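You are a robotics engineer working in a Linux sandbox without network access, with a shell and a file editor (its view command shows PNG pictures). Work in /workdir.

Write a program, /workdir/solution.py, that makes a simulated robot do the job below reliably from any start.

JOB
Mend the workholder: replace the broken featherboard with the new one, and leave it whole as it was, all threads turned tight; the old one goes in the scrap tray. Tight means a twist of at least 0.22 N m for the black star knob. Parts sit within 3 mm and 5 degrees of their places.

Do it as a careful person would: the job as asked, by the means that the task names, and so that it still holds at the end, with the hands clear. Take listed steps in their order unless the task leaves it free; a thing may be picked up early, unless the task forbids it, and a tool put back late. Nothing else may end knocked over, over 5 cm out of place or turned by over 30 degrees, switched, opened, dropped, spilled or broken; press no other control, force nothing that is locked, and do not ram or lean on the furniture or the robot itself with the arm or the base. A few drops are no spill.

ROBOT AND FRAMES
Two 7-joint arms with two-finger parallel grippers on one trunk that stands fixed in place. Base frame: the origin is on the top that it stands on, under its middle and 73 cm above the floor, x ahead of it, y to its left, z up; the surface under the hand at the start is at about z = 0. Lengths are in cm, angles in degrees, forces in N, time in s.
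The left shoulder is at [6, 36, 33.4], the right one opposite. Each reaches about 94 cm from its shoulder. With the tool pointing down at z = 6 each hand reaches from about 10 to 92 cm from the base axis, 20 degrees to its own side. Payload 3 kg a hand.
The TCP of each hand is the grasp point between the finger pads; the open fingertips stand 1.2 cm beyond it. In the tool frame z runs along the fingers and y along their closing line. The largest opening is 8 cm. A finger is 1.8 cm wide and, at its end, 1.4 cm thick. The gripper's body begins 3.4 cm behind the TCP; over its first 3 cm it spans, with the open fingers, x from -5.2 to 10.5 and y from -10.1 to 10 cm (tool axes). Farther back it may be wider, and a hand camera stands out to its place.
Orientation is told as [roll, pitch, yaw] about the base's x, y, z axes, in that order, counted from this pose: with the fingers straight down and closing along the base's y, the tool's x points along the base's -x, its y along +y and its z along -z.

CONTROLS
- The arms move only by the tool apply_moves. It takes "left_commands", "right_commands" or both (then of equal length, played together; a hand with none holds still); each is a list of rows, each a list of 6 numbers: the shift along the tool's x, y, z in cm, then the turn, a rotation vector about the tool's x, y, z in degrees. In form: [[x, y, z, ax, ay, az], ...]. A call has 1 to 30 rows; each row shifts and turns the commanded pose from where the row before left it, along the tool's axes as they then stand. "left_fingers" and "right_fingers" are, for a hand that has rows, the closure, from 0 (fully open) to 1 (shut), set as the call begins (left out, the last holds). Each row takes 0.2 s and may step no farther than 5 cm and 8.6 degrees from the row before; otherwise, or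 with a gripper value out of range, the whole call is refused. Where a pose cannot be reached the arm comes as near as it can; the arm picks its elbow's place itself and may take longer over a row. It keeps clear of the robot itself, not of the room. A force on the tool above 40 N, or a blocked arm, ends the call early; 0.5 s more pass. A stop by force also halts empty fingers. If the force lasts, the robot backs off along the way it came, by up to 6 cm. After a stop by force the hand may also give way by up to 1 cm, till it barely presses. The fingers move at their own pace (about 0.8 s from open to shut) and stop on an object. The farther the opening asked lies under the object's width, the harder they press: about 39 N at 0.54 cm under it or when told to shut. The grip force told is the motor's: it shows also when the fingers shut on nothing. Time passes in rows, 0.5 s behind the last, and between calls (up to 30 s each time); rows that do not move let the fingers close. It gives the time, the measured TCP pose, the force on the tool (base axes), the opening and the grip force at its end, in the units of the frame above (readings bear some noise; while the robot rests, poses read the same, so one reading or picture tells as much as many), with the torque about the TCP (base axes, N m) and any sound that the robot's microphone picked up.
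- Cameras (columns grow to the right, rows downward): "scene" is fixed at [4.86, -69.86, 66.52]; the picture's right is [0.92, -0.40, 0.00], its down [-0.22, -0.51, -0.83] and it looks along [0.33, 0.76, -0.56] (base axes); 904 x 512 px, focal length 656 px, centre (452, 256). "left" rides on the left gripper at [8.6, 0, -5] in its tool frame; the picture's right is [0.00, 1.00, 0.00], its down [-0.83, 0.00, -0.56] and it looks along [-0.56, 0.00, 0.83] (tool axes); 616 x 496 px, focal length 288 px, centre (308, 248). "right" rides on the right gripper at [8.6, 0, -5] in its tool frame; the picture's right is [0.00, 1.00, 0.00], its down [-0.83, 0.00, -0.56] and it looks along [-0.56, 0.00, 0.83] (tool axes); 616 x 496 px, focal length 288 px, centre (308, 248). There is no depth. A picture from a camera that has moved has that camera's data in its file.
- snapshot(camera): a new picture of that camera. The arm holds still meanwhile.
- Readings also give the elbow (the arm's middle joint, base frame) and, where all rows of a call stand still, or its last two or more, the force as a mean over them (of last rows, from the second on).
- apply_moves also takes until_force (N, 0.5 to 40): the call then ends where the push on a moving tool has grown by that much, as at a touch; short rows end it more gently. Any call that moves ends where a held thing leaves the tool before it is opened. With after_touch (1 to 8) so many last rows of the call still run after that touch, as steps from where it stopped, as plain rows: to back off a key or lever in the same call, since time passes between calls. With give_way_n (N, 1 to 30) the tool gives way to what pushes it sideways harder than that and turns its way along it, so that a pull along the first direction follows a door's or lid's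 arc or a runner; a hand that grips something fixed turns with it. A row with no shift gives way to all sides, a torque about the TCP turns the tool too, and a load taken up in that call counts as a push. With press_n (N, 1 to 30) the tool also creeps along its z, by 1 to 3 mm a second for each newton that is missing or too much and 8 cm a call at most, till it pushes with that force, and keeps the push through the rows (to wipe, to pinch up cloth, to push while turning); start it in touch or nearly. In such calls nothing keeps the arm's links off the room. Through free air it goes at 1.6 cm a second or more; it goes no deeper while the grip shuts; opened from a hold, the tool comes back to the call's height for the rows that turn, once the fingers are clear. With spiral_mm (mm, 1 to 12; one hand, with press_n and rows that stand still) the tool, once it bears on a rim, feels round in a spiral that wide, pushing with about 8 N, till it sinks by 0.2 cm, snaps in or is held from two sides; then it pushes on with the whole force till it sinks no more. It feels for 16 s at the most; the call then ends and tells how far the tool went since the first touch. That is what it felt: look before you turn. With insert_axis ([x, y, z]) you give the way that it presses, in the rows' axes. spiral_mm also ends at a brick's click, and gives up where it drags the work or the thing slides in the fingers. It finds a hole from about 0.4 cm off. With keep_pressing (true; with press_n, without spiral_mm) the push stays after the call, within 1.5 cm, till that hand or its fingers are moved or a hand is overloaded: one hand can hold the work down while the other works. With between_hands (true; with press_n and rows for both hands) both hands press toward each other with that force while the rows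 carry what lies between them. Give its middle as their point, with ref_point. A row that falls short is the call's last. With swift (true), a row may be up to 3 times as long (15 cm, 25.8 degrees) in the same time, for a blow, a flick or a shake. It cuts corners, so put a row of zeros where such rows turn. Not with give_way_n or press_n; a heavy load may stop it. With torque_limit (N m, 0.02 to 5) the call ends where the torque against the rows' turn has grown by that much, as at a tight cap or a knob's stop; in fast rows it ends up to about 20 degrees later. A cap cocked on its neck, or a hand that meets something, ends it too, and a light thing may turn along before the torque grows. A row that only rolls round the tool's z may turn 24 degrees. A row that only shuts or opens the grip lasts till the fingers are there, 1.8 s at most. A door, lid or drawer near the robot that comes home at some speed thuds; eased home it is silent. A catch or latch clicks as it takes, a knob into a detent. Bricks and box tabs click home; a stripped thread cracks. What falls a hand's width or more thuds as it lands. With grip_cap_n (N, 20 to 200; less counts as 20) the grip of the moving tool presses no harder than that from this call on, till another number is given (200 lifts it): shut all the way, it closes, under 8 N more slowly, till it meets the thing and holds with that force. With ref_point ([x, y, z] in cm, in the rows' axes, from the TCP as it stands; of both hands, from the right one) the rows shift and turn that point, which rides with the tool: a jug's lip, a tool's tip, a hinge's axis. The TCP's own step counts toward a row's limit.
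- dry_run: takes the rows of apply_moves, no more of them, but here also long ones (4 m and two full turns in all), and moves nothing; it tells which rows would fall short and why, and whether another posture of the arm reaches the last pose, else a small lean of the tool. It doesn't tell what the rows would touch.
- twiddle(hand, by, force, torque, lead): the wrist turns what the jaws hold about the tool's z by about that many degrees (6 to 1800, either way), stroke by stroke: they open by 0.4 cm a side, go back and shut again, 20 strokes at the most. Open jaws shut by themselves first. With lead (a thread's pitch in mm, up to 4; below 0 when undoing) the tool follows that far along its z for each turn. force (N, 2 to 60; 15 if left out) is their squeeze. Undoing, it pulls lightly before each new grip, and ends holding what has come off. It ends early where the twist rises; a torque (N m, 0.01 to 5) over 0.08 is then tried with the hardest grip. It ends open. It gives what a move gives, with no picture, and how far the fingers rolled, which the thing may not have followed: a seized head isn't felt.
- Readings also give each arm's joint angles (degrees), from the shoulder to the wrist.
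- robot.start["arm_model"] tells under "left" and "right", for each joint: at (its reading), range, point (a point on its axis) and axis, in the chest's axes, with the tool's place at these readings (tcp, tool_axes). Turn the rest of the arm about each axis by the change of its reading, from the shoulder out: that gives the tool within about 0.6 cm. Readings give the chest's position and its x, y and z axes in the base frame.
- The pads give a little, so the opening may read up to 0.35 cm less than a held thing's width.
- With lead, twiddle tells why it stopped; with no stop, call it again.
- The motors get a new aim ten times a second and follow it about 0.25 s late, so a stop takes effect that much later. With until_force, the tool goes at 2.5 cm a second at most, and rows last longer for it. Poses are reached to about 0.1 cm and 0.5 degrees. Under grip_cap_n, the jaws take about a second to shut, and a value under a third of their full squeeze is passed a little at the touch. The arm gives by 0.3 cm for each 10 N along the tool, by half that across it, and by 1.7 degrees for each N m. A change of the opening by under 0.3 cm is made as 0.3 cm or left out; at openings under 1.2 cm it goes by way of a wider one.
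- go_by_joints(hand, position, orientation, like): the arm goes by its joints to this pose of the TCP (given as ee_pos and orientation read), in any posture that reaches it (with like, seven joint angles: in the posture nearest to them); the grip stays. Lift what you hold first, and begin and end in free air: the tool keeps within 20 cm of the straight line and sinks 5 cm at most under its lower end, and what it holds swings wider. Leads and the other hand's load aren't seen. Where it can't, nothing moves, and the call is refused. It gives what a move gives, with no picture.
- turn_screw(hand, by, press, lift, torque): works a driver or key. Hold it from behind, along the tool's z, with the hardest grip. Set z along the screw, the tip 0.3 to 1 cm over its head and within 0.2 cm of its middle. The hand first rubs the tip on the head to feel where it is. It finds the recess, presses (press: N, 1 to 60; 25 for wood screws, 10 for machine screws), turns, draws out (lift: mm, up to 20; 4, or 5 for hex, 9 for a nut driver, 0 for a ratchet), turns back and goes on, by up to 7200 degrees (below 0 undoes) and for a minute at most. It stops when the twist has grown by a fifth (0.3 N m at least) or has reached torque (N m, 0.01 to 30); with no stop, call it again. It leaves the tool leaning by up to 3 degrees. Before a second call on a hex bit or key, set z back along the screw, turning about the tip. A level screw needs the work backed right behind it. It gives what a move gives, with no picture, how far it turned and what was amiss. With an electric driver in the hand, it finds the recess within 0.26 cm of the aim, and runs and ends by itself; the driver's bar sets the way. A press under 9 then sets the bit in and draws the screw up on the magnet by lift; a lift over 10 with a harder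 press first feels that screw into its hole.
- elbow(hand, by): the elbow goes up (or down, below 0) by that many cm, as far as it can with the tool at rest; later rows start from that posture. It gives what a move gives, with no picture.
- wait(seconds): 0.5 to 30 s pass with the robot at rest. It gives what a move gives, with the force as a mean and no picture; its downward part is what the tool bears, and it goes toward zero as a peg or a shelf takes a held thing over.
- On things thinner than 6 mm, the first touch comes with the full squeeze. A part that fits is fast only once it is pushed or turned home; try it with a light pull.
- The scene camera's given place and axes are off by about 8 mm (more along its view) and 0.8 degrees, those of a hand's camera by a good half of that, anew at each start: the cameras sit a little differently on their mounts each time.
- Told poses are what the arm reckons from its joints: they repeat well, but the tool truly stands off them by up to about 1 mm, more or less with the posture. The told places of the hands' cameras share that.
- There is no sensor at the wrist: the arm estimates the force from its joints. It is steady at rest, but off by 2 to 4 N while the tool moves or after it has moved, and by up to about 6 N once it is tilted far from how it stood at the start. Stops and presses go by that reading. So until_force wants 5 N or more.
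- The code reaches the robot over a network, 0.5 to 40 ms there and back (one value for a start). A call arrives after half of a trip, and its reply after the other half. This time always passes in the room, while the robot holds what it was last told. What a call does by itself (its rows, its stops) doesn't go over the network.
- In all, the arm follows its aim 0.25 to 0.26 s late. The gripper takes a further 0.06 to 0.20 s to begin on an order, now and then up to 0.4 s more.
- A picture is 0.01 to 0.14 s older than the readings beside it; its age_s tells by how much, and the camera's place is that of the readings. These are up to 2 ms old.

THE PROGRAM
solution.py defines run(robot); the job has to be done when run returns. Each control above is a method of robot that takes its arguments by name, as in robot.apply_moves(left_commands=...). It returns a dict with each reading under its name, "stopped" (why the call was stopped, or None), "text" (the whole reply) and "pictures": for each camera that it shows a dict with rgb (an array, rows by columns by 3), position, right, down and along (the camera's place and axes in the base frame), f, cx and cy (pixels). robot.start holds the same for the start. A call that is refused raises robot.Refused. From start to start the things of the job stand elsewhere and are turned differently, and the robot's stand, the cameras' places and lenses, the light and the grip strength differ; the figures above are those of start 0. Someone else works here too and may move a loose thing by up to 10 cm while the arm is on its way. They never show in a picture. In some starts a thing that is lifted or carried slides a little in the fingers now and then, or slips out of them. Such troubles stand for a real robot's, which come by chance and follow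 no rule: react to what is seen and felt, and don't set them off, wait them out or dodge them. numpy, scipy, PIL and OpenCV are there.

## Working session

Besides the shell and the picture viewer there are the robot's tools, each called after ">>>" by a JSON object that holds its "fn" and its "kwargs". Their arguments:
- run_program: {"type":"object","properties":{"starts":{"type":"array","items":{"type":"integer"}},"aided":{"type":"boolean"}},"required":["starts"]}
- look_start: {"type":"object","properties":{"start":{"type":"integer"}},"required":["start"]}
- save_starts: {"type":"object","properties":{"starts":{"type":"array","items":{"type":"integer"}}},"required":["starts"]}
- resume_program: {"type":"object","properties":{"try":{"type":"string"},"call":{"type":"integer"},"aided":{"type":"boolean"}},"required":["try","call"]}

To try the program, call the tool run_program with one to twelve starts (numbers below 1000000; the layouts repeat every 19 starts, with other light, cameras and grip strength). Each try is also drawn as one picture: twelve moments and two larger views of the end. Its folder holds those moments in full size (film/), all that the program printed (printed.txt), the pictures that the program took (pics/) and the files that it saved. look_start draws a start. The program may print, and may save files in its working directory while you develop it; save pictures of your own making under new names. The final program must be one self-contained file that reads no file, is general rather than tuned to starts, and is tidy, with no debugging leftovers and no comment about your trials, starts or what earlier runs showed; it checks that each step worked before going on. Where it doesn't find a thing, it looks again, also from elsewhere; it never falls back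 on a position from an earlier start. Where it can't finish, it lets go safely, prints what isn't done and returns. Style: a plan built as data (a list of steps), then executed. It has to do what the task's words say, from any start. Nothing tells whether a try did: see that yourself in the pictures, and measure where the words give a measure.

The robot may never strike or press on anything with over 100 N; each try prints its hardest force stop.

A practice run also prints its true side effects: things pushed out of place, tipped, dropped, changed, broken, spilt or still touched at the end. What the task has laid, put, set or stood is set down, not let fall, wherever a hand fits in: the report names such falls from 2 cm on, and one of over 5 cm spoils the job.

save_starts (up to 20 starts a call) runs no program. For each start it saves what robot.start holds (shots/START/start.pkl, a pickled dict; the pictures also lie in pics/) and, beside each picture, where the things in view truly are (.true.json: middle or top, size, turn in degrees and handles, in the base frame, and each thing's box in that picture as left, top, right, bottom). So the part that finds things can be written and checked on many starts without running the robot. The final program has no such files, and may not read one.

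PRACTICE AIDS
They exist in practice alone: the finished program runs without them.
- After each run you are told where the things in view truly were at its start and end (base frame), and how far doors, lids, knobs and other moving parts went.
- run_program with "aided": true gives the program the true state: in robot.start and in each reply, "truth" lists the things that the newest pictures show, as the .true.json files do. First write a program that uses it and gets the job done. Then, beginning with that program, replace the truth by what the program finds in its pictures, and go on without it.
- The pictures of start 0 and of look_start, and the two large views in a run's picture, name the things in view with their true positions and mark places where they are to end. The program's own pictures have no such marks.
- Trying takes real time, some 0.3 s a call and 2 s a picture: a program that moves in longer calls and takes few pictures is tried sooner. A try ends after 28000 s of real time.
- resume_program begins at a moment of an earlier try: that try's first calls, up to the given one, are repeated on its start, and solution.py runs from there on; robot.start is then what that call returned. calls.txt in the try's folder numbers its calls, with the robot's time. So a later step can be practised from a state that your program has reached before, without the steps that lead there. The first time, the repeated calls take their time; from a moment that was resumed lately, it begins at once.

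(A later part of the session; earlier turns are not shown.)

>>> {"fn": "run_program", "kwargs": {"starts": [0,1,2,3,4,5,6,7,8,9,11,13], "aided": true}}

```text
start 0: the program ran to its end; ended at 16 s after 19 calls; force stops 0; side effects: none; picture: runs/007_start0/film.png
truly, at the start (base frame, cm): new featherboard middle [20.1, -15.5, 0.7], turned 40.0 degrees; walnut spacer middle [40.5, 5.5, 4.2], turned -90.0 degrees; orange featherboard middle [40.5, 2.1, 5.9], turned -90.0 degrees; thick brass washer middle [40.5, 9.5, 7.0], turned -90.0 degrees; thick brass washer middle [40.5, 1.5, 7.0], turned -90.0 degrees; black star knob middle [40.5, 9.5, 8.7], turned -90.0 degrees; black star knob middle [40.5, 1.5, 8.7], turned -90.0 degrees; broken featherboard middle [40.5, 2.1, 2.5], turned -90.0 degrees; feather scrap top [48.2, 34.5, 0.4], turned -74.0 degrees; scrap tray middle [48.2, 34.5, 1.5], turned -74.0 degrees; featherboard leaflet middle [66.5, 2.3, 13.3], turned -92.0 degrees
truly, at the end (base frame, cm): new featherboard middle [20.1, -15.5, 0.7], turned 40.0 degrees; walnut spacer middle [40.5, 5.5, 4.2], turned -90.0 degrees; orange featherboard middle [40.5, 2.1, 5.9], turned -90.0 degrees; thick brass washer middle [40.5, 9.5, 7.0], turned -90.0 degrees; thick brass washer middle [40.5, 1.5, 7.0], turned -90.0 degrees; black star knob middle [40.5, 9.5, 8.7], turned -90.0 degrees; black star knob middle [40.5, 1.5, 8.7], turned -90.0 degrees; broken featherboard middle [40.5, 2.1, 2.5], turned -90.0 degrees; feather scrap top [48.2, 34.5, 0.4], turned -74.0 degrees; featherboard leaflet middle [66.5, 2.3, 13.3], turned -92.0 degrees; scrap tray middle [48.2, 34.5, 1.5], turned -74.0 degrees
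go [54.42 27.15 40.  ] t 1.2 [54.4, 27.15, 40.0] [0.0, 0.0, 0.0] F [0.9, 0.6, 1.4] M [0.19, 0.01, 0.05] w 8.0 g 0.1 q [6.0, -12.1, 4.1, 122.0, 0.9, 70.1, 9.7] stop None
go [41.41 29.53 42.  ] t 2.3 [41.41, 29.57, 42.04] [0.0, 21.7, -10.5] F [1.2, 0.2, 1.0] M [0.17, -0.1, 0.19] w 8.0 g 0.2 q [7.1, -21.3, 2.8, 125.3, 0.6, 97.7, -1.1] stop None
go [ 64.26 -24.99  40.  ] t 3.2 [64.2, -25.0, 40.04] [0.0, 0.0, 0.1] F [0.8, 0.6, -1.3] M [-0.04, -0.06, 0.14] w 8.0 g 0.0 q [6.1, 5.6, 4.8, 101.3, -0.5, 73.1, 11.0] stop None
go [ 41.37 -29.32  42.  ] t 5.0 [41.34, -29.29, 42.01] [0.2, 21.6, 10.8] F [2.5, 1.3, -1.2] M [-0.05, 0.44, 0.18] w 8.0 g 0.0 q [6.3, -21.5, 3.7, 125.5, 1.1, 97.5, -1.4] stop None
go [40.5  3.5 30. ] t 7.1 [40.45, 3.49, 29.98] [0.2, 0.0, 0.0] F [0.5, 1.0, 0.2] M [-0.04, 0.24, 0.17] w 8.0 g 0.0 q [16.3, -11.6, 26.3, 135.3, 6.0, 55.4, 38.7] stop None
go [40.5  3.5 19. ] t 8.3 [40.5, 3.48, 19.08] [0.0, -0.1, -0.1] F [0.5, 1.0, 1.9] M [0.16, 0.18, 0.05] w 8.0 g 0.0 q [15.6, 0.4, 27.7, 141.7, -0.4, 37.9, 43.5] stop None
go [40.5  3.5 18. ] t 10.0 [40.53, 3.51, 18.01] [0.2, -15.1, -45.2] F [0.7, 0.9, 1.7] M [0.03, 0.04, 0.01] w 8.0 g 0.1 q [17.1, -1.4, 26.6, 152.0, 3.3, 14.3, -4.5] stop None
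go [40.5  5.5 18. ] t 11.9 [40.49, 5.49, 18.05] [0.1, 0.1, -90.2] F [0.2, -0.2, 1.2] M [0.26, 0.04, 0.03] w 8.0 g 0.1 q [17.2, -0.4, 24.3, 144.5, 0.1, 35.8, -48.8] stop None
go [40.5  3.5 20. ] t 13.7 [40.48, 3.48, 20.04] [0.0, 15.2, -135.3] F [-0.1, 0.5, 0.9] M [0.02, 0.06, 0.0] w 8.0 g 0.0 q [19.9, -0.2, 26.9, 140.5, -22.7, 42.4, -71.3] stop None
go [40.5  3.5 19. ] t 15.5 [40.5, 3.49, 18.98] [0.1, 0.0, 179.7] F [0.8, 0.0, 1.6] M [0.16, 0.12, 0.14] w 8.0 g 0.2 q [18.8, 0.5, 24.5, 141.7, -0.3, 37.8, -136.8] stop None

start 1: the program ran to its end; ended at 15 s after 19 calls; force stops 0; side effects: none; picture: runs/007_start1/film.png
truly, at the start (base frame, cm): new featherboard middle [31.0, -30.3, 0.7], turned -103.0 degrees; walnut spacer middle [35.5, 0.5, 4.2], turned -90.0 degrees; orange featherboard middle [35.5, -2.9, 5.9], turned -90.0 degrees; thick brass washer middle [35.5, 4.5, 7.0], turned -90.0 degrees; thick brass washer middle [35.5, -3.5, 7.0], turned -90.0 degrees; black star knob middle [35.5, 4.5, 8.7], turned -90.0 degrees; black star knob middle [35.5, -3.5, 8.7], turned -90.0 degrees; broken featherboard middle [35.5, -2.9, 2.5], turned -90.0 degrees; feather scrap top [25.2, 18.2, 0.4], turned -75.0 degrees; featherboard leaflet middle [55.6, -3.5, 13.3], turned -82.0 degrees; scrap tray middle [25.2, 18.2, 1.5], turned -75.0 degrees
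truly, at the end (base frame, cm): new featherboard middle [31.0, -30.3, 0.7], turned -103.0 degrees; walnut spacer middle [35.5, 0.5, 4.2], turned -90.0 degrees; orange featherboard middle [35.5, -2.9, 5.9], turned -90.0 degrees; thick brass washer middle [35.5, 4.5, 7.0], turned -90.0 degrees; thick brass washer middle [35.5, -3.5, 7.0], turned -90.0 degrees; black star knob middle [35.5, 4.5, 8.7], turned -90.0 degrees; black star knob middle [35.5, -3.5, 8.7], turned -90.0 degrees; broken featherboard middle [35.5, -2.9, 2.5], turned -90.0 degrees; feather scrap top [25.2, 18.2, 0.4], turned -75.0 degrees; featherboard leaflet middle [55.6, -3.5, 13.3], turned -82.0 degrees; scrap tray middle [25.2, 18.2, 1.5], turned -75.0 degrees
go [56.83 18.99 40.  ] t 1.1 [56.81, 18.99, 40.02] [0.0, -0.1, 0.0] F [0.4, 1.5, -2.1] M [-0.31, 0.07, -0.05] w 8.0 g 0.0 q [11.8, -4.5, 6.5, 113.6, 0.5, 70.7, 18.1] stop None
go [40.14 24.58 42.  ] t 2.4 [40.07, 24.62, 41.94] [0.0, 21.8, -18.6] F [2.0, 0.0, -0.4] M [-0.06, 0.27, -0.02] w 8.0 g 0.0 q [13.1, -21.4, 4.6, 125.5, 1.2, 97.6, -1.6] stop None
go [ 52.28 -26.72  40.  ] t 3.3 [52.25, -26.69, 40.01] [0.0, -0.1, 0.0] F [-0.8, -0.6, 0.3] M [0.18, 0.05, 0.05] w 8.0 g 0.0 q [6.2, -15.7, 4.7, 125.6, 1.3, 69.9, 10.3] stop None
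go [ 41.3  -28.92  42.  ] t 4.5 [41.3, -28.9, 42.01] [0.0, 21.8, 11.2] F [1.0, 0.9, 0.5] M [-0.03, 0.1, 0.05] w 8.0 g 0.0 q [7.7, -21.2, 3.2, 125.3, 0.9, 97.7, -0.9] stop None
go [35.5 -1.5 30. ] t 6.5 [35.49, -1.51, 30.02] [0.0, -0.1, 0.1] F [0.8, 2.1, -0.3] M [-0.38, 0.1, 0.07] w 8.0 g 0.0 q [20.8, -11.5, 30.2, 134.8, 6.9, 55.3, 46.6] stop None
go [35.5 -1.5 19. ] t 7.7 [35.48, -1.5, 19.01] [-0.2, 0.0, 0.0] F [1.2, 0.9, 0.3] M [-0.15, 0.13, 0.05] w 8.0 g 0.1 q [20.0, 1.0, 31.7, 141.2, -0.7, 37.8, 52.3] stop None
go [35.5 -1.5 18. ] t 9.4 [35.49, -1.5, 18.05] [0.1, -15.2, -45.1] F [2.1, 0.8, -0.5] M [-0.2, 0.14, 0.05] w 8.0 g 0.0 q [20.5, -1.0, 31.1, 151.4, -5.1, 14.4, 11.4] stop None
go [35.5  0.5 18. ] t 11.2 [35.59, 0.52, 18.02] [0.1, -0.2, -90.3] F [1.4, 0.2, -0.7] M [-0.17, 0.13, -0.07] w 8.0 g 0.2 q [21.0, -0.1, 29.2, 144.4, 0.2, 35.5, -40.3] stop None
go [35.5 -1.5 20. ] t 12.9 [35.51, -1.51, 19.91] [0.0, 15.2, -135.4] F [-0.4, 1.1, 0.3] M [-0.19, 0.13, -0.07] w 8.0 g 0.1 q [23.9, 1.6, 31.6, 138.2, -22.5, 45.5, -63.3] stop None
go [35.5 -1.5 19. ] t 14.7 [35.52, -1.46, 18.98] [-0.1, 0.0, 179.6] F [1.3, 1.0, -0.1] M [-0.21, 0.16, 0.06] w 8.0 g 0.0 q [21.3, 1.1, 30.4, 141.1, -1.0, 38.1, -127.9] stop None

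start 2: the program ran to its end; ended at 15 s after 19 calls; force stops 0; side effects: none; picture: runs/007_start2/film.png
truly, at the start (base frame, cm): new featherboard middle [29.2, -1.4, 0.7], turned 121.0 degrees; walnut spacer middle [35.5, 25.5, 4.2], turned -90.0 degrees; orange featherboard middle [35.5, 22.1, 5.9], turned -90.0 degrees; thick brass washer middle [35.5, 29.5, 7.0], turned -90.0 degrees; thick brass washer middle [35.5, 21.5, 7.0], turned -90.0 degrees; black star knob middle [35.5, 29.5, 8.7], turned -90.0 degrees; black star knob middle [35.5, 21.5, 8.7], turned -90.0 degrees; broken featherboard middle [35.5, 22.1, 2.5], turned -90.0 degrees; feather scrap top [36.4, 50.4, 0.4], turned -90.0 degrees; featherboard leaflet middle [57.9, 18.5, 13.3], turned -102.0 degrees; scrap tray middle [36.4, 50.4, 1.5], turned -90.0 degrees
truly, at the end (base frame, cm): new featherboard middle [29.2, -1.4, 0.7], turned 121.0 degrees; walnut spacer middle [35.5, 25.5, 4.2], turned -90.0 degrees; orange featherboard middle [35.5, 22.1, 5.9], turned -90.0 degrees; thick brass washer middle [35.5, 29.5, 7.0], turned -90.0 degrees; thick brass washer middle [35.5, 21.5, 7.0], turned -90.0 degrees; black star knob middle [35.5, 29.5, 8.7], turned -90.0 degrees; black star knob middle [35.5, 21.5, 8.7], turned -90.0 degrees; broken featherboard middle [35.5, 22.1, 2.5], turned -90.0 degrees; feather scrap top [36.4, 50.4, 0.4], turned -90.0 degrees; featherboard leaflet middle [57.9, 18.5, 13.3], turned -102.0 degrees; scrap tray middle [36.4, 50.4, 1.5], turned -90.0 degrees
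go [43.81 50.9  40.  ] t 0.8 [43.8, 50.94, 39.99] [0.0, 0.0, 0.0] F [-0.3, 1.8, -1.0] M [-0.23, -0.1, -0.01] w 7.99 g 0.0 q [-18.2, -27.4, -2.9, 136.1, -1.4, 71.2, -20.3] stop None
go [39.49 49.2  42.  ] t 2.2 [39.53, 49.16, 42.06] [0.0, 21.8, 21.3] F [0.4, 2.2, -0.5] M [-0.23, 0.09, 0.1] w 7.99 g 0.0 q [-21.6, -21.1, 0.1, 125.1, 0.0, 97.8, -0.2] stop None
go [53.11  5.18 40.  ] t 3.1 [53.08, 5.15, 40.04] [0.1, -0.1, 0.0] F [-0.4, -0.3, 0.4] M [-0.09, 0.08, -0.13] w 7.99 g 0.0 q [35.7, 11.7, 6.1, 93.3, -1.3, 74.9, 42.0] stop None
go [ 33.1  -12.31  42.  ] t 4.8 [33.02, -12.35, 41.94] [0.1, 21.6, 41.4] F [0.5, 1.9, 1.7] M [-0.14, 0.17, -0.13] w 7.99 g 0.1 q [34.9, -21.6, 5.4, 125.6, 1.4, 97.5, -1.9] stop None
go [35.5 23.5 30. ] t 6.8 [35.53, 23.54, 29.97] [0.0, 0.0, 0.1] F [1.2, -0.3, 0.8] M [0.06, 0.07, -0.03] w 7.99 g 0.1 q [-0.4, -43.1, 22.8, 159.8, 17.4, 62.2, 8.4] stop None
go [35.5 23.5 19. ] t 8.0 [35.53, 23.51, 19.03] [0.1, 0.1, 0.1] F [2.3, -0.6, 0.4] M [0.03, 0.19, 0.0] w 7.99 g 0.0 q [-0.1, -28.3, 27.8, 168.3, 20.4, 39.2, 8.7] stop None
go [35.5 23.5 18. ] t 9.7 [35.53, 23.52, 17.95] [0.2, -15.3, -45.3] F [1.0, -3.2, 2.6] M [0.23, 0.13, 0.01] w 7.99 g 0.0 q [-7.6, -33.3, 42.7, 173.8, 60.0, 29.0, -65.3] stop None
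go [35.5 25.5 18. ] t 11.5 [35.5, 25.5, 18.01] [-0.1, 0.2, -90.3] F [2.9, 0.1, -0.7] M [0.0, 0.32, -0.06] w 7.99 g 0.0 q [-13.4, -31.2, 40.8, 169.2, 31.5, 40.0, -92.4] stop None
go [35.5 23.5 20. ] t 13.2 [35.55, 23.52, 20.01] [0.2, 15.0, -135.0] F [0.9, -0.4, 1.9] M [0.05, 0.2, -0.09] w 7.99 g 0.0 q [-5.7, -36.8, 42.9, 171.5, 16.9, 34.6, -117.0] stop None
go [35.5 23.5 19. ] t 15.0 [35.55, 23.53, 19.0] [0.3, -0.1, 179.9] F [2.1, -0.1, 1.4] M [0.05, 0.23, -0.04] w 7.99 g 0.1 q [6.1, -27.2, 20.2, 168.7, 15.3, 38.0, -168.0] stop None

start 3: the program ran to its end; ended at 15 s after 19 calls; force stops 0; side effects: none; picture: runs/007_start3/film.png
truly, at the start (base frame, cm): new featherboard middle [41.0, -37.4, 0.7], turned -111.0 degrees; walnut spacer middle [40.5, -4.5, 4.2], turned -90.0 degrees; orange featherboard middle [40.5, -7.9, 5.9], turned -90.0 degrees; thick brass washer middle [40.5, -0.5, 7.0], turned -90.0 degrees; thick brass washer middle [40.5, -8.5, 7.0], turned -90.0 degrees; black star knob middle [40.5, -0.5, 8.7], turned -90.0 degrees; black star knob middle [40.5, -8.5, 8.7], turned -90.0 degrees; broken featherboard middle [40.5, -7.9, 2.5], turned -90.0 degrees; feather scrap top [34.1, 23.5, 0.4], turned -70.0 degrees; featherboard leaflet middle [64.6, 4.1, 13.3], turned -93.0 degrees
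truly, at the end (base frame, cm): new featherboard middle [41.0, -37.4, 0.7], turned -111.0 degrees; walnut spacer middle [40.5, -4.5, 4.2], turned -90.0 degrees; orange featherboard middle [40.5, -7.9, 5.9], turned -90.0 degrees; thick brass washer middle [40.5, -0.5, 7.0], turned -90.0 degrees; thick brass washer middle [40.5, -8.5, 7.0], turned -90.0 degrees; black star knob middle [40.5, -0.5, 8.7], turned -90.0 degrees; black star knob middle [40.5, -8.5, 8.7], turned -90.0 degrees; broken featherboard middle [40.5, -7.9, 2.5], turned -90.0 degrees; feather scrap top [34.1, 23.5, 0.4], turned -70.0 degrees; featherboard leaflet middle [64.6, 4.1, 13.3], turned -93.0 degrees; scrap tray middle [34.1, 23.5, 1.5], turned -70.0 degrees
go [64.47 15.1  40.  ] t 0.8 [64.41, 15.07, 40.06] [0.0, -0.1, 0.0] F [-0.8, -0.3, -0.2] M [0.17, 0.02, -0.21] w 7.99 g 0.1 q [14.1, 10.9, 6.2, 94.4, -1.2, 74.7, 20.5] stop None
go [39.9  23.88 42.  ] t 2.6 [39.83, 23.84, 42.03] [0.2, 22.0, -19.4] F [-1.9, 0.8, -0.2] M [0.15, -0.24, -0.05] w 7.99 g 0.1 q [13.7, -21.3, 5.2, 125.2, 1.2, 97.9, -1.4] stop None
go [ 56.77 -32.88  40.  ] t 3.3 [56.75, -32.87, 39.99] [0.0, -0.1, -0.1] F [0.6, -0.9, -1.0] M [0.18, 0.07, -0.02] w 7.99 g 0.1 q [-0.5, -9.2, 3.8, 118.9, 0.6, 70.2, 3.2] stop None
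go [ 41.93 -33.79  42.  ] t 4.6 [41.92, -33.74, 41.97] [0.0, 21.6, 3.6] F [-0.6, 0.9, -1.9] M [0.03, -0.1, -0.01] w 7.99 g 0.1 q [0.1, -21.4, 3.0, 125.5, 0.8, 97.5, -1.0] stop None
go [40.5 -6.5 30. ] t 6.8 [40.49, -6.52, 30.04] [0.5, 0.0, -0.1] F [0.7, 0.7, -0.7] M [0.12, 0.23, -0.09] w 7.99 g 0.1 q [23.6, 2.3, 27.7, 120.8, -1.5, 57.6, 52.0] stop None
go [40.5 -6.5 19. ] t 8.0 [40.43, -6.5, 18.99] [0.3, 0.0, -0.1] F [0.4, -0.5, -0.7] M [0.14, 0.29, -0.04] w 7.99 g 0.0 q [24.8, 12.4, 26.4, 126.9, -8.3, 42.5, 56.8] stop None
go [40.5 -6.5 18. ] t 9.8 [40.52, -6.47, 17.99] [0.2, -15.0, -45.3] F [0.3, -1.3, -1.7] M [0.29, 0.15, -0.09] w 7.99 g 0.1 q [20.3, 10.3, 29.2, 137.5, -18.3, 19.4, 19.7] stop None
go [40.5 -4.5 18. ] t 11.6 [40.51, -4.5, 17.97] [0.0, 0.0, -90.3] F [0.6, -0.7, -1.2] M [0.18, 0.14, 0.04] w 7.99 g 0.0 q [11.2, 12.9, 38.3, 130.2, -12.4, 40.3, -32.0] stop None
go [40.5 -6.5 20. ] t 13.4 [40.51, -6.49, 19.98] [0.1, 15.0, -135.1] F [0.8, 0.1, -1.7] M [0.18, 0.21, 0.01] w 7.99 g 0.1 q [15.6, 15.0, 40.0, 123.7, -31.6, 51.9, -59.0] stop None
go [40.5 -6.5 19. ] t 15.2 [40.52, -6.5, 19.03] [0.0, -0.1, 179.9] F [1.1, 0.8, -0.8] M [0.02, 0.22, 0.01] w 7.99 g 0.0 q [1.3, 17.4, 50.2, 126.4, -19.2, 44.0, -115.7] stop None

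start 4: the program ran to its end; ended at 16 s after 19 calls; force stops 0; side effects: none; picture: runs/007_start4/film.png
truly, at the start (base frame, cm): new featherboard middle [11.6, 14.8, 0.7], turned 51.0 degrees; walnut spacer middle [25.5, 3.5, 4.2], turned -135.0 degrees; orange featherboard middle [23.0, 1.1, 5.9], turned -135.0 degrees; thick brass washer middle [28.3, 6.4, 7.0], turned -135.0 degrees; thick brass washer middle [22.6, 0.7, 7.0], turned -135.0 degrees; black star knob middle [28.3, 6.4, 8.7], turned -135.0 degrees; black star knob middle [22.6, 0.7, 8.7], turned -135.0 degrees; broken featherboard middle [23.0, 1.1, 2.5], turned -135.0 degrees; feather scrap top [42.4, 27.6, 0.4], turned -165.0 degrees; featherboard leaflet middle [44.9, -12.9, 13.3], turned -135.0 degrees; scrap tray middle [42.4, 27.6, 1.5], turned -165.0 degrees
truly, at the end (base frame, cm): new featherboard middle [11.6, 14.8, 0.7], turned 51.0 degrees; walnut spacer middle [25.5, 3.5, 4.2], turned -135.0 degrees; orange featherboard middle [23.0, 1.1, 5.9], turned -135.0 degrees; thick brass washer middle [28.3, 6.4, 7.0], turned -135.0 degrees; thick brass washer middle [22.6, 0.7, 7.0], turned -135.0 degrees; black star knob middle [28.3, 6.4, 8.7], turned -135.0 degrees; black star knob middle [22.6, 0.7, 8.7], turned -135.0 degrees; broken featherboard middle [23.0, 1.1, 2.5], turned -135.0 degrees; feather scrap top [42.4, 27.6, 0.4], turned -165.0 degrees; featherboard leaflet middle [44.9, -12.9, 13.3], turned -135.0 degrees; scrap tray middle [42.4, 27.6, 1.5], turned -165.0 degrees
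go [53.56 38.94 40.  ] t 1.1 [53.52, 38.99, 40.06] [0.1, -0.1, -0.1] F [0.2, -0.1, -0.9] M [-0.04, 0.06, -0.18] w 8.0 g 0.1 q [-4.3, -14.9, 0.6, 124.7, 0.1, 70.0, -3.8] stop None
go [41.93 38.22 42.  ] t 2.2 [41.92, 38.2, 42.06] [0.0, 21.8, 3.6] F [3.1, 0.3, -0.1] M [0.0, 0.36, 0.02] w 8.0 g 0.0 q [-4.6, -21.3, 0.9, 125.3, 0.2, 97.7, -0.3] stop None
go [47.9  -7.48 40.  ] t 3.1 [47.87, -7.46, 40.01] [0.0, 0.0, 0.1] F [-1.0, 0.8, -0.6] M [-0.17, -0.14, -0.04] w 8.0 g 0.0 q [29.2, -9.5, 4.8, 119.2, 0.8, 70.2, 33.5] stop None
go [ 35.76 -15.74  42.  ] t 4.6 [35.66, -15.8, 42.02] [0.0, 21.9, 34.5] F [-0.9, -0.2, 0.3] M [0.09, -0.18, 0.14] w 8.0 g 0.1 q [32.2, -21.4, 1.8, 125.4, 0.4, 97.8, -0.8] stop None
go [23.99  2.09 30.  ] t 7.4 [23.96, 2.06, 30.08] [0.2, -0.1, -45.0] F [0.5, -0.4, -0.6] M [0.07, 0.22, -0.05] w 8.0 g 0.1 q [26.8, -32.1, 34.0, 150.0, 20.0, 59.1, 1.0] stop None
go [23.99  2.09 19.  ] t 8.6 [23.97, 2.09, 19.04] [0.0, 0.0, -45.0] F [-0.7, 0.4, -0.1] M [-0.07, 0.06, 0.22] w 8.0 g 0.0 q [24.2, -17.7, 40.8, 157.5, 18.9, 37.6, 3.4] stop None
go [23.99  2.09 18.  ] t 10.4 [24.04, 2.1, 18.03] [0.1, -15.2, -90.0] F [0.7, 0.6, 0.4] M [-0.03, 0.31, 0.1] w 8.0 g 0.0 q [44.7, -15.7, 21.6, 164.9, 37.8, 19.4, -58.4] stop None
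go [25.4  3.5 18. ] t 12.2 [25.46, 3.43, 18.0] [0.0, -0.2, -135.0] F [-0.5, -0.3, 0.5] M [-0.04, -0.04, -0.03] w 8.0 g 0.0 q [39.6, -13.8, 21.0, 159.1, 9.1, 34.1, -82.5] stop None
go [23.99  2.09 20.  ] t 13.9 [23.95, 2.06, 20.08] [0.0, 15.2, 179.9] F [0.6, 0.4, -0.4] M [-0.19, 0.04, -0.12] w 8.0 g 0.1 q [40.2, -19.3, 27.0, 161.9, -10.7, 29.7, -104.7] stop None
go [23.99  2.09 19.  ] t 15.7 [23.96, 2.01, 18.97] [0.1, 0.0, 134.9] F [0.6, 0.0, 1.2] M [-0.06, 0.25, 0.02] w 8.0 g 0.1 q [55.5, -13.8, 7.1, 158.0, 3.0, 35.7, -165.2] stop None

start 5: the program ran to its end; ended at 16 s after 19 calls; force stops 0; side effects: none; picture: runs/007_start5/film.png
truly, at the start (base frame, cm): new featherboard middle [41.5, -14.9, 0.7], turned -60.0 degrees; walnut spacer middle [40.5, 20.5, 4.2], turned -90.0 degrees; orange featherboard middle [40.5, 17.1, 5.9], turned -90.0 degrees; thick brass washer middle [40.5, 24.5, 7.0], turned -90.0 degrees; thick brass washer middle [40.5, 16.5, 7.0], turned -90.0 degrees; black star knob middle [40.5, 24.5, 8.7], turned -90.0 degrees; black star knob middle [40.5, 16.5, 8.7], turned -90.0 degrees; broken featherboard middle [40.5, 17.1, 2.5], turned -90.0 degrees; feather scrap top [35.3, 40.2, 0.4], turned -68.0 degrees; scrap tray middle [35.3, 40.2, 1.5], turned -68.0 degrees; featherboard leaflet middle [64.0, 26.2, 13.3], turned -90.0 degrees
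truly, at the end (base frame, cm): new featherboard middle [41.5, -14.9, 0.7], turned -60.0 degrees; walnut spacer middle [40.5, 20.5, 4.2], turned -90.0 degrees; orange featherboard middle [40.5, 17.1, 5.9], turned -90.0 degrees; thick brass washer middle [40.5, 24.5, 7.0], turned -90.0 degrees; thick brass washer middle [40.5, 16.5, 7.0], turned -90.0 degrees; black star knob middle [40.5, 24.5, 8.7], turned -90.0 degrees; black star knob middle [40.5, 16.5, 8.7], turned -90.0 degrees; broken featherboard middle [40.5, 17.1, 2.5], turned -90.0 degrees; feather scrap top [35.3, 40.2, 0.4], turned -68.0 degrees; featherboard leaflet middle [64.0, 26.2, 13.3], turned -90.0 degrees; scrap tray middle [35.3, 40.2, 1.5], turned -68.0 degrees
go [45.01 49.19 40.  ] t 0.9 [44.96, 49.21, 40.0] [0.0, 0.0, 0.0] F [0.9, -0.8, 0.7] M [0.11, 0.18, -0.09] w 8.0 g 0.2 q [-17.5, -26.4, -1.0, 135.4, -0.5, 71.0, -18.3] stop None
go [40.1  47.53 42.  ] t 2.2 [40.07, 47.58, 41.99] [0.1, 21.8, 18.8] F [-0.9, -1.6, -1.4] M [0.25, -0.13, -0.28] w 8.0 g 0.1 q [-20.6, -21.3, 1.6, 125.4, 0.3, 97.7, -0.4] stop None
go [48.55  0.16 40.  ] t 3.1 [48.53, 0.16, 40.05] [0.0, -0.1, 0.0] F [0.6, -1.2, -0.3] M [0.15, 0.22, -0.16] w 8.0 g 0.0 q [35.0, -0.6, 5.4, 109.0, 0.0, 71.5, 40.4] stop None
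go [ 33.43 -12.69  42.  ] t 5.0 [33.42, -12.69, 41.96] [0.1, 21.8, 40.1] F [-0.9, 0.7, -1.3] M [0.12, 0.03, 0.08] w 8.0 g 0.1 q [36.7, -21.2, 3.1, 125.3, 0.9, 97.7, -0.8] stop None
go [40.5 18.5 30. ] t 7.0 [40.5, 18.52, 30.01] [0.0, 0.3, 0.1] F [-0.6, 1.3, 0.5] M [-0.15, 0.0, -0.02] w 8.0 g 0.0 q [-1.9, -29.3, 27.7, 149.6, 15.7, 58.1, 14.3] stop None
go [40.5 18.5 19. ] t 8.2 [40.44, 18.5, 19.03] [-0.2, 0.3, 0.0] F [0.1, -0.9, 0.6] M [0.09, -0.01, -0.01] w 8.0 g 0.0 q [-3.4, -15.5, 32.3, 157.2, 14.3, 37.1, 16.5] stop None
go [40.5 18.5 18. ] t 10.3 [40.46, 18.5, 18.0] [0.2, -15.1, -45.2] F [0.0, -0.7, 1.0] M [0.15, 0.07, -0.04] w 8.0 g 0.1 q [15.7, -14.9, 15.4, 165.9, 28.7, 15.6, -40.9] stop None
go [40.5 20.5 18. ] t 12.0 [40.49, 20.46, 18.01] [-0.2, 0.1, -90.1] F [-2.0, -0.5, 0.4] M [0.07, -0.3, -0.08] w 8.0 g 0.0 q [12.8, -13.4, 12.4, 159.2, 5.0, 34.1, -69.4] stop None
go [40.5 18.5 20. ] t 13.8 [40.51, 18.44, 19.97] [-0.2, 15.1, -135.0] F [-0.6, 1.2, -0.6] M [-0.13, -0.05, -0.15] w 8.0 g 0.1 q [14.5, -16.2, 16.6, 159.3, -18.1, 34.1, -89.5] stop None
go [40.5 18.5 19. ] t 15.6 [40.45, 18.47, 19.01] [0.1, 0.1, 179.8] F [-1.5, -0.2, 0.4] M [0.05, -0.3, 0.0] w 8.0 g 0.0 q [28.5, -13.4, -1.7, 157.7, -0.5, 35.5, -152.9] stop None

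start 6: the program ran to its end; ended at 15 s after 19 calls; force stops 0; side effects: none; picture: runs/007_start6/film.png
truly, at the start (base frame, cm): new featherboard middle [38.8, -21.7, 0.7], turned -75.0 degrees; walnut spacer middle [40.5, 10.5, 4.2], turned -90.0 degrees; orange featherboard middle [40.5, 7.1, 5.9], turned -90.0 degrees; thick brass washer middle [40.5, 14.5, 7.0], turned -90.0 degrees; thick brass washer middle [40.5, 6.5, 7.0], turned -90.0 degrees; black star knob middle [40.5, 14.5, 8.7], turned -90.0 degrees; black star knob middle [40.5, 6.5, 8.7], turned -90.0 degrees; broken featherboard middle [40.5, 7.1, 2.5], turned -90.0 degrees; feather scrap top [53.1, 32.4, 0.4], turned -95.0 degrees; featherboard leaflet middle [63.6, 1.5, 13.3], turned -94.0 degrees; scrap tray middle [53.1, 32.4, 1.5], turned -95.0 degrees
truly, at the end (base frame, cm): new featherboard middle [38.8, -21.7, 0.7], turned -75.0 degrees; orange featherboard middle [40.5, 7.1, 5.9], turned -90.0 degrees; thick brass washer middle [40.5, 14.5, 7.0], turned -90.0 degrees; thick brass washer middle [40.5, 6.5, 7.0], turned -90.0 degrees; black star knob middle [40.5, 14.5, 8.7], turned -90.0 degrees; black star knob middle [40.5, 6.5, 8.7], turned -90.0 degrees; broken featherboard middle [40.5, 7.1, 2.5], turned -90.0 degrees; feather scrap top [53.1, 32.4, 0.4], turned -95.0 degrees; featherboard leaflet middle [63.6, 1.5, 13.3], turned -94.0 degrees; scrap tray middle [53.1, 32.4, 1.5], turned -95.0 degrees
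go [50.68 35.56 40.  ] t 0.9 [50.67, 35.55, 39.99] [0.0, 0.0, 0.0] F [-0.3, 0.7, 0.4] M [-0.13, -0.08, 0.04] w 8.01 g 0.0 q [1.1, -20.0, -0.5, 129.8, -0.1, 70.2, 0.7] stop None
go [42.   35.65 42.  ] t 2.0 [41.97, 35.62, 42.06] [-0.1, 21.9, -0.5] F [-1.4, 0.8, 0.5] M [0.06, -0.02, 0.02] w 8.01 g 0.0 q [1.1, -21.2, -0.5, 125.2, 0.0, 97.9, 0.2] stop None
go [ 53.93 -14.72  40.  ] t 3.2 [53.86, -14.72, 40.08] [0.0, -0.1, 0.1] F [-0.6, 0.0, 0.4] M [0.04, -0.09, -0.08] w 8.01 g 0.0 q [19.0, -6.6, 4.8, 115.9, 0.6, 70.6, 23.4] stop None
go [ 38.9  -21.39  42.  ] t 4.5 [38.86, -21.4, 42.02] [0.1, 21.7, 24.1] F [0.5, -0.1, 0.4] M [-0.08, 0.04, 0.12] w 8.01 g 0.1 q [20.7, -21.3, 2.8, 125.4, 0.7, 97.7, -1.0] stop None
go [40.5  8.5 30. ] t 6.7 [40.51, 8.48, 30.01] [0.0, 0.1, 0.3] F [-0.8, 1.3, 0.5] M [-0.19, 0.05, 0.06] w 8.01 g 0.1 q [13.3, -17.6, 24.4, 141.0, 8.8, 55.5, 31.9] stop None
go [40.5  8.5 19. ] t 7.8 [40.45, 8.45, 19.02] [-0.2, 0.1, 0.3] F [0.2, 0.4, 0.3] M [0.06, 0.19, 0.08] w 8.01 g 0.0 q [12.0, -5.1, 26.9, 147.8, 4.2, 36.8, 35.8] stop None
go [40.5  8.5 18. ] t 9.6 [40.52, 8.49, 17.99] [0.0, -15.0, -45.0] F [-0.4, 0.3, -0.7] M [-0.19, -0.1, 0.19] w 8.01 g 0.0 q [20.0, -6.3, 20.6, 157.5, 13.8, 13.8, -17.3] stop None
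go [40.5 10.5 18. ] t 11.4 [40.54, 10.48, 18.01] [-0.3, -0.1, -90.3] F [0.9, -0.2, 0.6] M [0.13, -0.07, 0.14] w 8.01 g 0.1 q [20.9, -5.0, 15.8, 150.1, 2.9, 35.0, -56.0] stop None
go [40.5  8.5 20. ] t 13.2 [40.53, 8.47, 20.04] [0.1, 14.9, -135.1] F [0.8, -0.5, 0.1] M [0.22, 0.18, 0.02] w 8.01 g 0.1 q [23.0, -6.0, 19.1, 147.5, -20.8, 39.1, -76.8] stop None
go [40.5  8.5 19. ] t 15.0 [40.44, 8.47, 19.02] [0.1, -0.1, 179.8] F [1.1, 0.5, -0.6] M [0.06, 0.19, 0.11] w 8.01 g 0.0 q [27.6, -4.6, 11.2, 147.8, 1.7, 36.8, -142.8] stop None

start 7: the program ran to its end; ended at 15 s after 19 calls; force stops 0; side effects: none; picture: runs/007_start7/film.png
truly, at the start (base frame, cm): new featherboard middle [20.7, 11.5, 0.7], turned 50.0 degrees; walnut spacer middle [35.5, 40.5, 4.2], turned -90.0 degrees; orange featherboard middle [35.5, 37.1, 5.9], turned -90.0 degrees; thick brass washer middle [35.5, 44.5, 7.0], turned -90.0 degrees; thick brass washer middle [35.5, 36.5, 7.0], turned -90.0 degrees; black star knob middle [35.5, 44.5, 8.7], turned -90.0 degrees; black star knob middle [35.5, 36.5, 8.7], turned -90.0 degrees; broken featherboard middle [35.5, 37.1, 2.5], turned -90.0 degrees; featherboard leaflet middle [59.2, 44.4, 13.3], turned -91.0 degrees; scrap tray middle [21.7, 65.9, 1.5], turned -56.0 degrees
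truly, at the end (base frame, cm): new featherboard middle [20.7, 11.5, 0.7], turned 50.0 degrees; orange featherboard middle [35.5, 37.1, 5.9], turned -90.0 degrees; thick brass washer middle [35.5, 44.5, 7.0], turned -90.0 degrees; thick brass washer middle [35.5, 36.5, 7.0], turned -90.0 degrees; black star knob middle [35.5, 44.5, 8.7], turned -90.0 degrees; black star knob middle [35.5, 36.5, 8.7], turned -90.0 degrees; broken featherboard middle [35.5, 37.1, 2.5], turned -90.0 degrees; feather scrap top [21.7, 65.9, 0.4], turned -56.0 degrees; featherboard leaflet middle [59.2, 44.4, 13.3], turned -91.0 degrees; scrap tray middle [21.7, 65.9, 1.5], turned -56.0 degrees
go [45.29 49.63 40.  ] t 1.1 [45.2, 49.59, 40.01] [0.0, -0.1, 0.0] F [0.7, 1.3, 2.0] M [-0.04, 0.15, -0.05] w 8.01 g 0.1 q [-19.0, -25.8, -0.1, 134.9, 0.0, 70.9, -19.1] stop None
go [40.01 47.8  42.  ] t 2.5 [39.94, 47.81, 42.03] [0.2, 21.7, 19.2] F [0.0, 0.6, 2.1] M [-0.05, -0.08, -0.26] w 8.01 g 0.2 q [-22.1, -21.4, 2.5, 125.4, 0.5, 97.6, -0.7] stop None
go [57.65  1.09 40.  ] t 3.2 [57.63, 1.09, 39.99] [-0.1, -0.1, 0.0] F [0.5, 0.3, -1.8] M [0.03, 0.15, -0.05] w 8.01 g 0.1 q [31.6, 13.8, 4.7, 90.5, -1.3, 75.7, 36.4] stop None
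go [ 35.24 -15.    42.  ] t 5.3 [35.2, -15.05, 42.0] [0.1, 21.9, 35.7] F [-0.1, -0.1, -0.3] M [0.05, 0.19, 0.13] w 8.01 g 0.0 q [30.5, -21.3, 4.3, 125.3, 1.2, 97.8, -1.5] stop None
go [35.5 38.5 30. ] t 6.9 [35.48, 38.51, 30.01] [-0.1, 0.1, 0.1] F [-0.3, 1.2, -0.5] M [-0.11, 0.04, -0.14] w 8.01 g 0.1 q [-11.6, -46.2, 6.6, 163.7, 5.5, 62.6, -9.3] stop None
go [35.5 38.5 19. ] t 8.1 [35.47, 38.44, 19.05] [-0.2, 0.1, 0.2] F [-0.6, 0.7, 2.0] M [-0.06, 0.12, -0.02] w 8.01 g 0.0 q [-10.8, -31.9, 7.8, 173.0, 6.9, 39.0, -9.3] stop None
go [35.5 38.5 18. ] t 9.9 [35.49, 38.51, 18.01] [0.3, -15.0, -45.3] F [-0.7, -0.5, 1.4] M [0.14, -0.04, -0.17] w 8.01 g 0.0 q [-51.7, -48.4, 55.2, 173.8, 69.9, 53.5, -101.8] stop None
go [35.5 40.5 18. ] t 11.7 [35.52, 40.45, 17.99] [-0.1, -0.1, -90.2] F [-0.6, -0.3, 0.4] M [0.15, -0.16, -0.04] w 8.01 g 0.0 q [-54.7, -44.3, 58.0, 169.5, 50.2, 50.7, -133.4] stop None
go [35.5 38.5 20. ] t 13.5 [35.5, 38.81, 19.65] [0.9, 12.9, -127.9] F [-0.5, 0.5, 0.7] M [0.15, -0.02, -0.14] w 8.01 g 0.1 q [-48.3, -63.7, 67.7, 173.8, 63.3, 53.3, -169.2] stop None
go [35.5 38.5 19. ] t 15.3 [35.5, 38.75, 18.62] [2.2, -1.0, -173.2] F [0.6, -0.3, 1.4] M [0.18, 0.14, -0.1] w 8.01 g 0.1 q [-44.4, -39.4, 47.3, 170.0, 41.9, 48.5, -208.8] stop None

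start 8: the program ran to its end; ended at 16 s after 19 calls; force stops 0; side effects: none; picture: runs/007_start8/film.png
truly, at the start (base frame, cm): new featherboard middle [34.2, -27.4, 0.7], turned 164.0 degrees; walnut spacer middle [40.5, -4.5, 4.2], turned -90.0 degrees; orange featherboard middle [40.5, -7.9, 5.9], turned -90.0 degrees; thick brass washer middle [40.5, -0.5, 7.0], turned -90.0 degrees; thick brass washer middle [40.5, -8.5, 7.0], turned -90.0 degrees; black star knob middle [40.5, -0.5, 8.7], turned -90.0 degrees; black star knob middle [40.5, -8.5, 8.7], turned -90.0 degrees; broken featherboard middle [40.5, -7.9, 2.5], turned -90.0 degrees; feather scrap top [26.7, 17.8, 0.4], turned -87.0 degrees; featherboard leaflet middle [60.6, -8.4, 13.3], turned -77.0 degrees
truly, at the end (base frame, cm): new featherboard middle [34.2, -27.4, 0.7], turned 164.0 degrees; walnut spacer middle [40.5, -4.5, 4.2], turned -90.0 degrees; orange featherboard middle [40.5, -7.9, 5.9], turned -90.0 degrees; thick brass washer middle [40.5, -0.5, 7.0], turned -90.0 degrees; thick brass washer middle [40.5, -8.5, 7.0], turned -90.0 degrees; black star knob middle [40.5, -0.5, 8.7], turned -90.0 degrees; black star knob middle [40.5, -8.5, 8.7], turned -90.0 degrees; broken featherboard middle [40.5, -7.9, 2.5], turned -90.0 degrees; feather scrap top [26.7, 17.8, 0.4], turned -87.0 degrees; featherboard leaflet middle [60.6, -8.4, 13.3], turned -77.0 degrees; scrap tray middle [26.7, 17.8, 1.5], turned -87.0 degrees
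go [59.8  11.99 40.  ] t 1.1 [59.75, 12.06, 40.0] [0.0, 0.0, 0.0] F [-2.1, 0.0, -0.9] M [0.04, -0.11, -0.14] w 7.99 g 0.1 q [19.7, 4.9, 4.5, 102.3, -0.4, 72.8, 24.3] stop None
go [38.87 21.33 42.  ] t 3.0 [38.87, 21.33, 42.02] [-0.1, 22.0, -24.3] F [-0.8, 1.4, 0.4] M [-0.17, 0.15, 0.0] w 7.99 g 0.1 q [20.0, -21.1, 3.4, 125.1, 0.9, 98.0, -1.3] stop None
go [ 54.13 -32.24  40.  ] t 4.1 [54.07, -32.2, 39.95] [0.0, -0.1, 0.0] F [0.2, 0.0, 0.3] M [-0.04, -0.04, -0.13] w 7.99 g 0.1 q [1.3, -13.8, 3.0, 123.8, 0.8, 69.9, 3.9] stop None
go [ 41.89 -33.2   42.  ] t 5.3 [41.94, -33.16, 42.0] [0.0, 21.7, 4.6] F [-1.6, -2.6, 1.4] M [0.19, -0.24, -0.14] w 7.99 g 0.0 q [1.9, -21.2, 2.2, 125.3, 0.6, 97.6, -0.8] stop None
go [40.5 -6.5 30. ] t 7.5 [40.45, -6.49, 30.05] [0.3, 0.0, 0.0] F [-3.0, 0.9, 1.5] M [-0.15, -0.07, -0.05] w 7.99 g 0.1 q [27.8, 2.0, 23.4, 121.1, -1.2, 57.3, 51.9] stop None
go [40.5 -6.5 19. ] t 8.7 [40.4, -6.5, 18.96] [0.1, 0.0, 0.0] F [-3.6, 0.8, -0.7] M [-0.06, -0.22, 0.27] w 7.99 g 0.0 q [28.7, 12.0, 22.5, 127.1, -7.0, 42.1, 55.9] stop None
go [40.5 -6.5 18. ] t 10.5 [40.48, -6.53, 17.99] [0.1, -15.1, -45.4] F [-1.6, -0.9, 3.6] M [0.18, 0.02, 0.14] w 7.99 g 0.0 q [24.2, 9.9, 25.5, 137.6, -16.3, 19.0, 18.1] stop None
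go [40.5 -4.5 18. ] t 12.3 [40.47, -4.51, 17.97] [0.2, -0.2, -90.2] F [-3.3, 1.2, 0.3] M [-0.08, -0.27, 0.03] w 7.99 g 0.1 q [15.6, 12.0, 34.0, 130.5, -10.5, 39.7, -33.2] stop None
go [40.5 -6.5 20. ] t 14.2 [40.44, -6.52, 19.98] [0.1, 15.0, -135.2] F [-1.9, -1.3, 1.8] M [0.05, 0.0, -0.07] w 7.99 g 0.0 q [19.7, 14.1, 35.8, 123.9, -30.1, 51.2, -59.9] stop None
go [40.5 -6.5 19. ] t 16.0 [40.5, -6.5, 18.99] [0.3, 0.2, 179.8] F [-3.1, 1.6, -0.2] M [-0.27, -0.13, 0.11] w 7.99 g 0.0 q [6.1, 15.7, 45.3, 126.9, -16.3, 42.8, -117.9] stop None

start 9: the program ran to its end; ended at 15 s after 19 calls; force stops 0; side effects: none; picture: runs/007_start9/film.png
truly, at the start (base frame, cm): new featherboard middle [19.6, -15.2, 0.7], turned 140.0 degrees; walnut spacer middle [32.5, 10.6, 4.2], turned -135.0 degrees; orange featherboard middle [30.1, 8.2, 5.9], turned -135.0 degrees; thick brass washer middle [35.4, 13.4, 7.0], turned -135.0 degrees; thick brass washer middle [29.7, 7.8, 7.0], turned -135.0 degrees; black star knob middle [35.4, 13.4, 8.7], turned -135.0 degrees; black star knob middle [29.7, 7.8, 8.7], turned -135.0 degrees; broken featherboard middle [30.1, 8.2, 2.5], turned -135.0 degrees; feather scrap top [52.6, 34.3, 0.4], turned -138.0 degrees; featherboard leaflet middle [51.9, -6.4, 13.3], turned -133.0 degrees; scrap tray middle [52.6, 34.3, 1.5], turned -138.0 degrees
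truly, at the end (base frame, cm): new featherboard middle [19.6, -15.2, 0.7], turned 140.0 degrees; walnut spacer middle [32.5, 10.6, 4.2], turned -135.0 degrees; orange featherboard middle [30.1, 8.2, 5.9], turned -135.0 degrees; thick brass washer middle [35.4, 13.4, 7.0], turned -135.0 degrees; thick brass washer middle [29.7, 7.8, 7.0], turned -135.0 degrees; black star knob middle [35.4, 13.4, 8.7], turned -135.0 degrees; black star knob middle [29.7, 7.8, 8.7], turned -135.0 degrees; broken featherboard middle [30.1, 8.2, 2.5], turned -135.0 degrees; feather scrap top [52.6, 34.3, 0.4], turned -138.0 degrees; featherboard leaflet middle [51.9, -6.4, 13.3], turned -133.0 degrees; scrap tray middle [52.6, 34.3, 1.5], turned -138.0 degrees
go [50.34 44.54 40.  ] t 0.9 [50.29, 44.55, 39.99] [0.0, -0.1, 0.1] F [1.2, 0.4, 0.6] M [-0.09, 0.2, -0.04] w 8.0 g 0.0 q [-9.8, -19.3, -1.0, 129.1, -0.3, 70.0, -10.6] stop None
go [41.35 42.81 42.  ] t 2.0 [41.3, 42.78, 41.98] [0.1, 21.6, 11.0] F [2.1, -1.3, 1.1] M [0.11, 0.24, -0.04] w 8.0 g 0.0 q [-11.2, -21.4, 0.3, 125.5, 0.0, 97.5, 0.0] stop None
go [47.78 -8.6  40.  ] t 3.0 [47.77, -8.6, 40.04] [0.0, -0.1, 0.0] F [1.8, -0.3, 0.1] M [-0.06, 0.07, -0.01] w 8.0 g 0.0 q [28.2, -10.8, 4.7, 120.6, 0.9, 70.2, 32.6] stop None
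go [ 36.1  -16.26  42.  ] t 4.5 [36.05, -16.25, 42.07] [-0.1, 22.0, 33.3] F [-0.2, -1.3, 0.3] M [0.16, 0.01, 0.06] w 8.0 g 0.1 q [31.3, -21.2, 1.7, 125.2, 0.4, 98.0, -0.5] stop None
go [31.09  9.19 30.  ] t 6.8 [31.08, 9.18, 29.96] [0.3, 0.1, -45.0] F [1.6, 0.1, 0.8] M [-0.07, 0.2, 0.01] w 8.0 g 0.1 q [20.4, -33.2, 25.9, 152.9, 15.9, 58.7, -10.9] stop None
go [31.09  9.19 19.  ] t 7.9 [31.09, 9.17, 19.0] [0.1, 0.0, -44.9] F [0.6, 0.0, 1.5] M [0.12, 0.04, -0.03] w 8.0 g 0.1 q [17.7, -19.2, 32.1, 160.5, 16.6, 37.2, -9.9] stop None
go [31.09  9.19 18.  ] t 9.7 [31.03, 9.22, 17.95] [0.0, -15.3, -90.2] F [0.7, 0.6, -0.4] M [-0.12, 0.19, 0.01] w 8.0 g 0.1 q [38.1, -17.7, 10.7, 166.6, 35.8, 23.2, -73.9] stop None
go [32.5 10.6 18. ] t 11.4 [32.52, 10.55, 17.98] [0.0, 0.0, -135.4] F [1.5, -0.4, 0.5] M [0.02, 0.0, -0.06] w 8.0 g 0.0 q [32.7, -15.3, 12.2, 161.3, 5.7, 33.8, -95.6] stop None
go [31.09  9.19 20.  ] t 13.1 [31.09, 9.2, 19.92] [0.2, 15.1, 179.9] F [0.7, -0.2, -0.1] M [0.03, 0.22, 0.1] w 8.0 g 0.0 q [35.5, -22.2, 14.8, 167.1, -13.7, 25.1, -118.4] stop None
go [31.09  9.19 19.  ] t 14.8 [31.06, 9.2, 18.99] [0.2, 0.2, 134.7] F [0.8, -0.2, -1.0] M [0.01, 0.1, 0.0] w 8.0 g 0.1 q [52.7, -17.0, -6.4, 161.2, -2.9, 35.5, -176.4] stop None

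start 11: the program ran to its end; ended at 19 s after 19 calls; force stops 0; side effects: none; picture: runs/007_start11/film.png
truly, at the start (base frame, cm): new featherboard middle [27.7, 33.6, 0.7], turned 159.0 degrees; walnut spacer middle [53.7, 31.8, 4.2], turned -135.0 degrees; orange featherboard middle [51.3, 29.4, 5.9], turned -135.0 degrees; thick brass washer middle [56.6, 34.6, 7.0], turned -135.0 degrees; thick brass washer middle [50.9, 29.0, 7.0], turned -135.0 degrees; black star knob middle [56.6, 34.6, 8.7], turned -135.0 degrees; black star knob middle [50.9, 29.0, 8.7], turned -135.0 degrees; broken featherboard middle [51.3, 29.4, 2.5], turned -135.0 degrees; feather scrap top [71.9, 56.3, 0.4], turned -124.0 degrees; featherboard leaflet middle [62.4, 13.4, 13.3], turned -138.0 degrees
truly, at the end (base frame, cm): new featherboard middle [27.7, 33.6, 0.7], turned 159.0 degrees; walnut spacer middle [53.7, 31.8, 4.2], turned -135.0 degrees; orange featherboard middle [51.3, 29.4, 5.9], turned -135.0 degrees; thick brass washer middle [56.6, 34.6, 7.0], turned -135.0 degrees; thick brass washer middle [50.9, 29.0, 7.0], turned -135.0 degrees; black star knob middle [56.6, 34.6, 8.7], turned -135.0 degrees; black star knob middle [50.9, 29.0, 8.7], turned -135.0 degrees; broken featherboard middle [51.3, 29.4, 2.5], turned -135.0 degrees; feather scrap top [71.9, 56.3, 0.4], turned -124.0 degrees; featherboard leaflet middle [62.4, 13.4, 13.3], turned -138.0 degrees; scrap tray middle [71.9, 56.3, 1.5], turned -124.0 degrees
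go [42.79 51.98 40.  ] t 0.8 [42.76, 51.96, 39.99] [0.0, 0.0, -0.1] F [0.6, 0.0, -1.6] M [-0.07, 0.07, -0.13] w 8.0 g 0.1 q [-23.1, -28.3, -0.3, 136.9, -0.1, 71.4, -23.4] stop None
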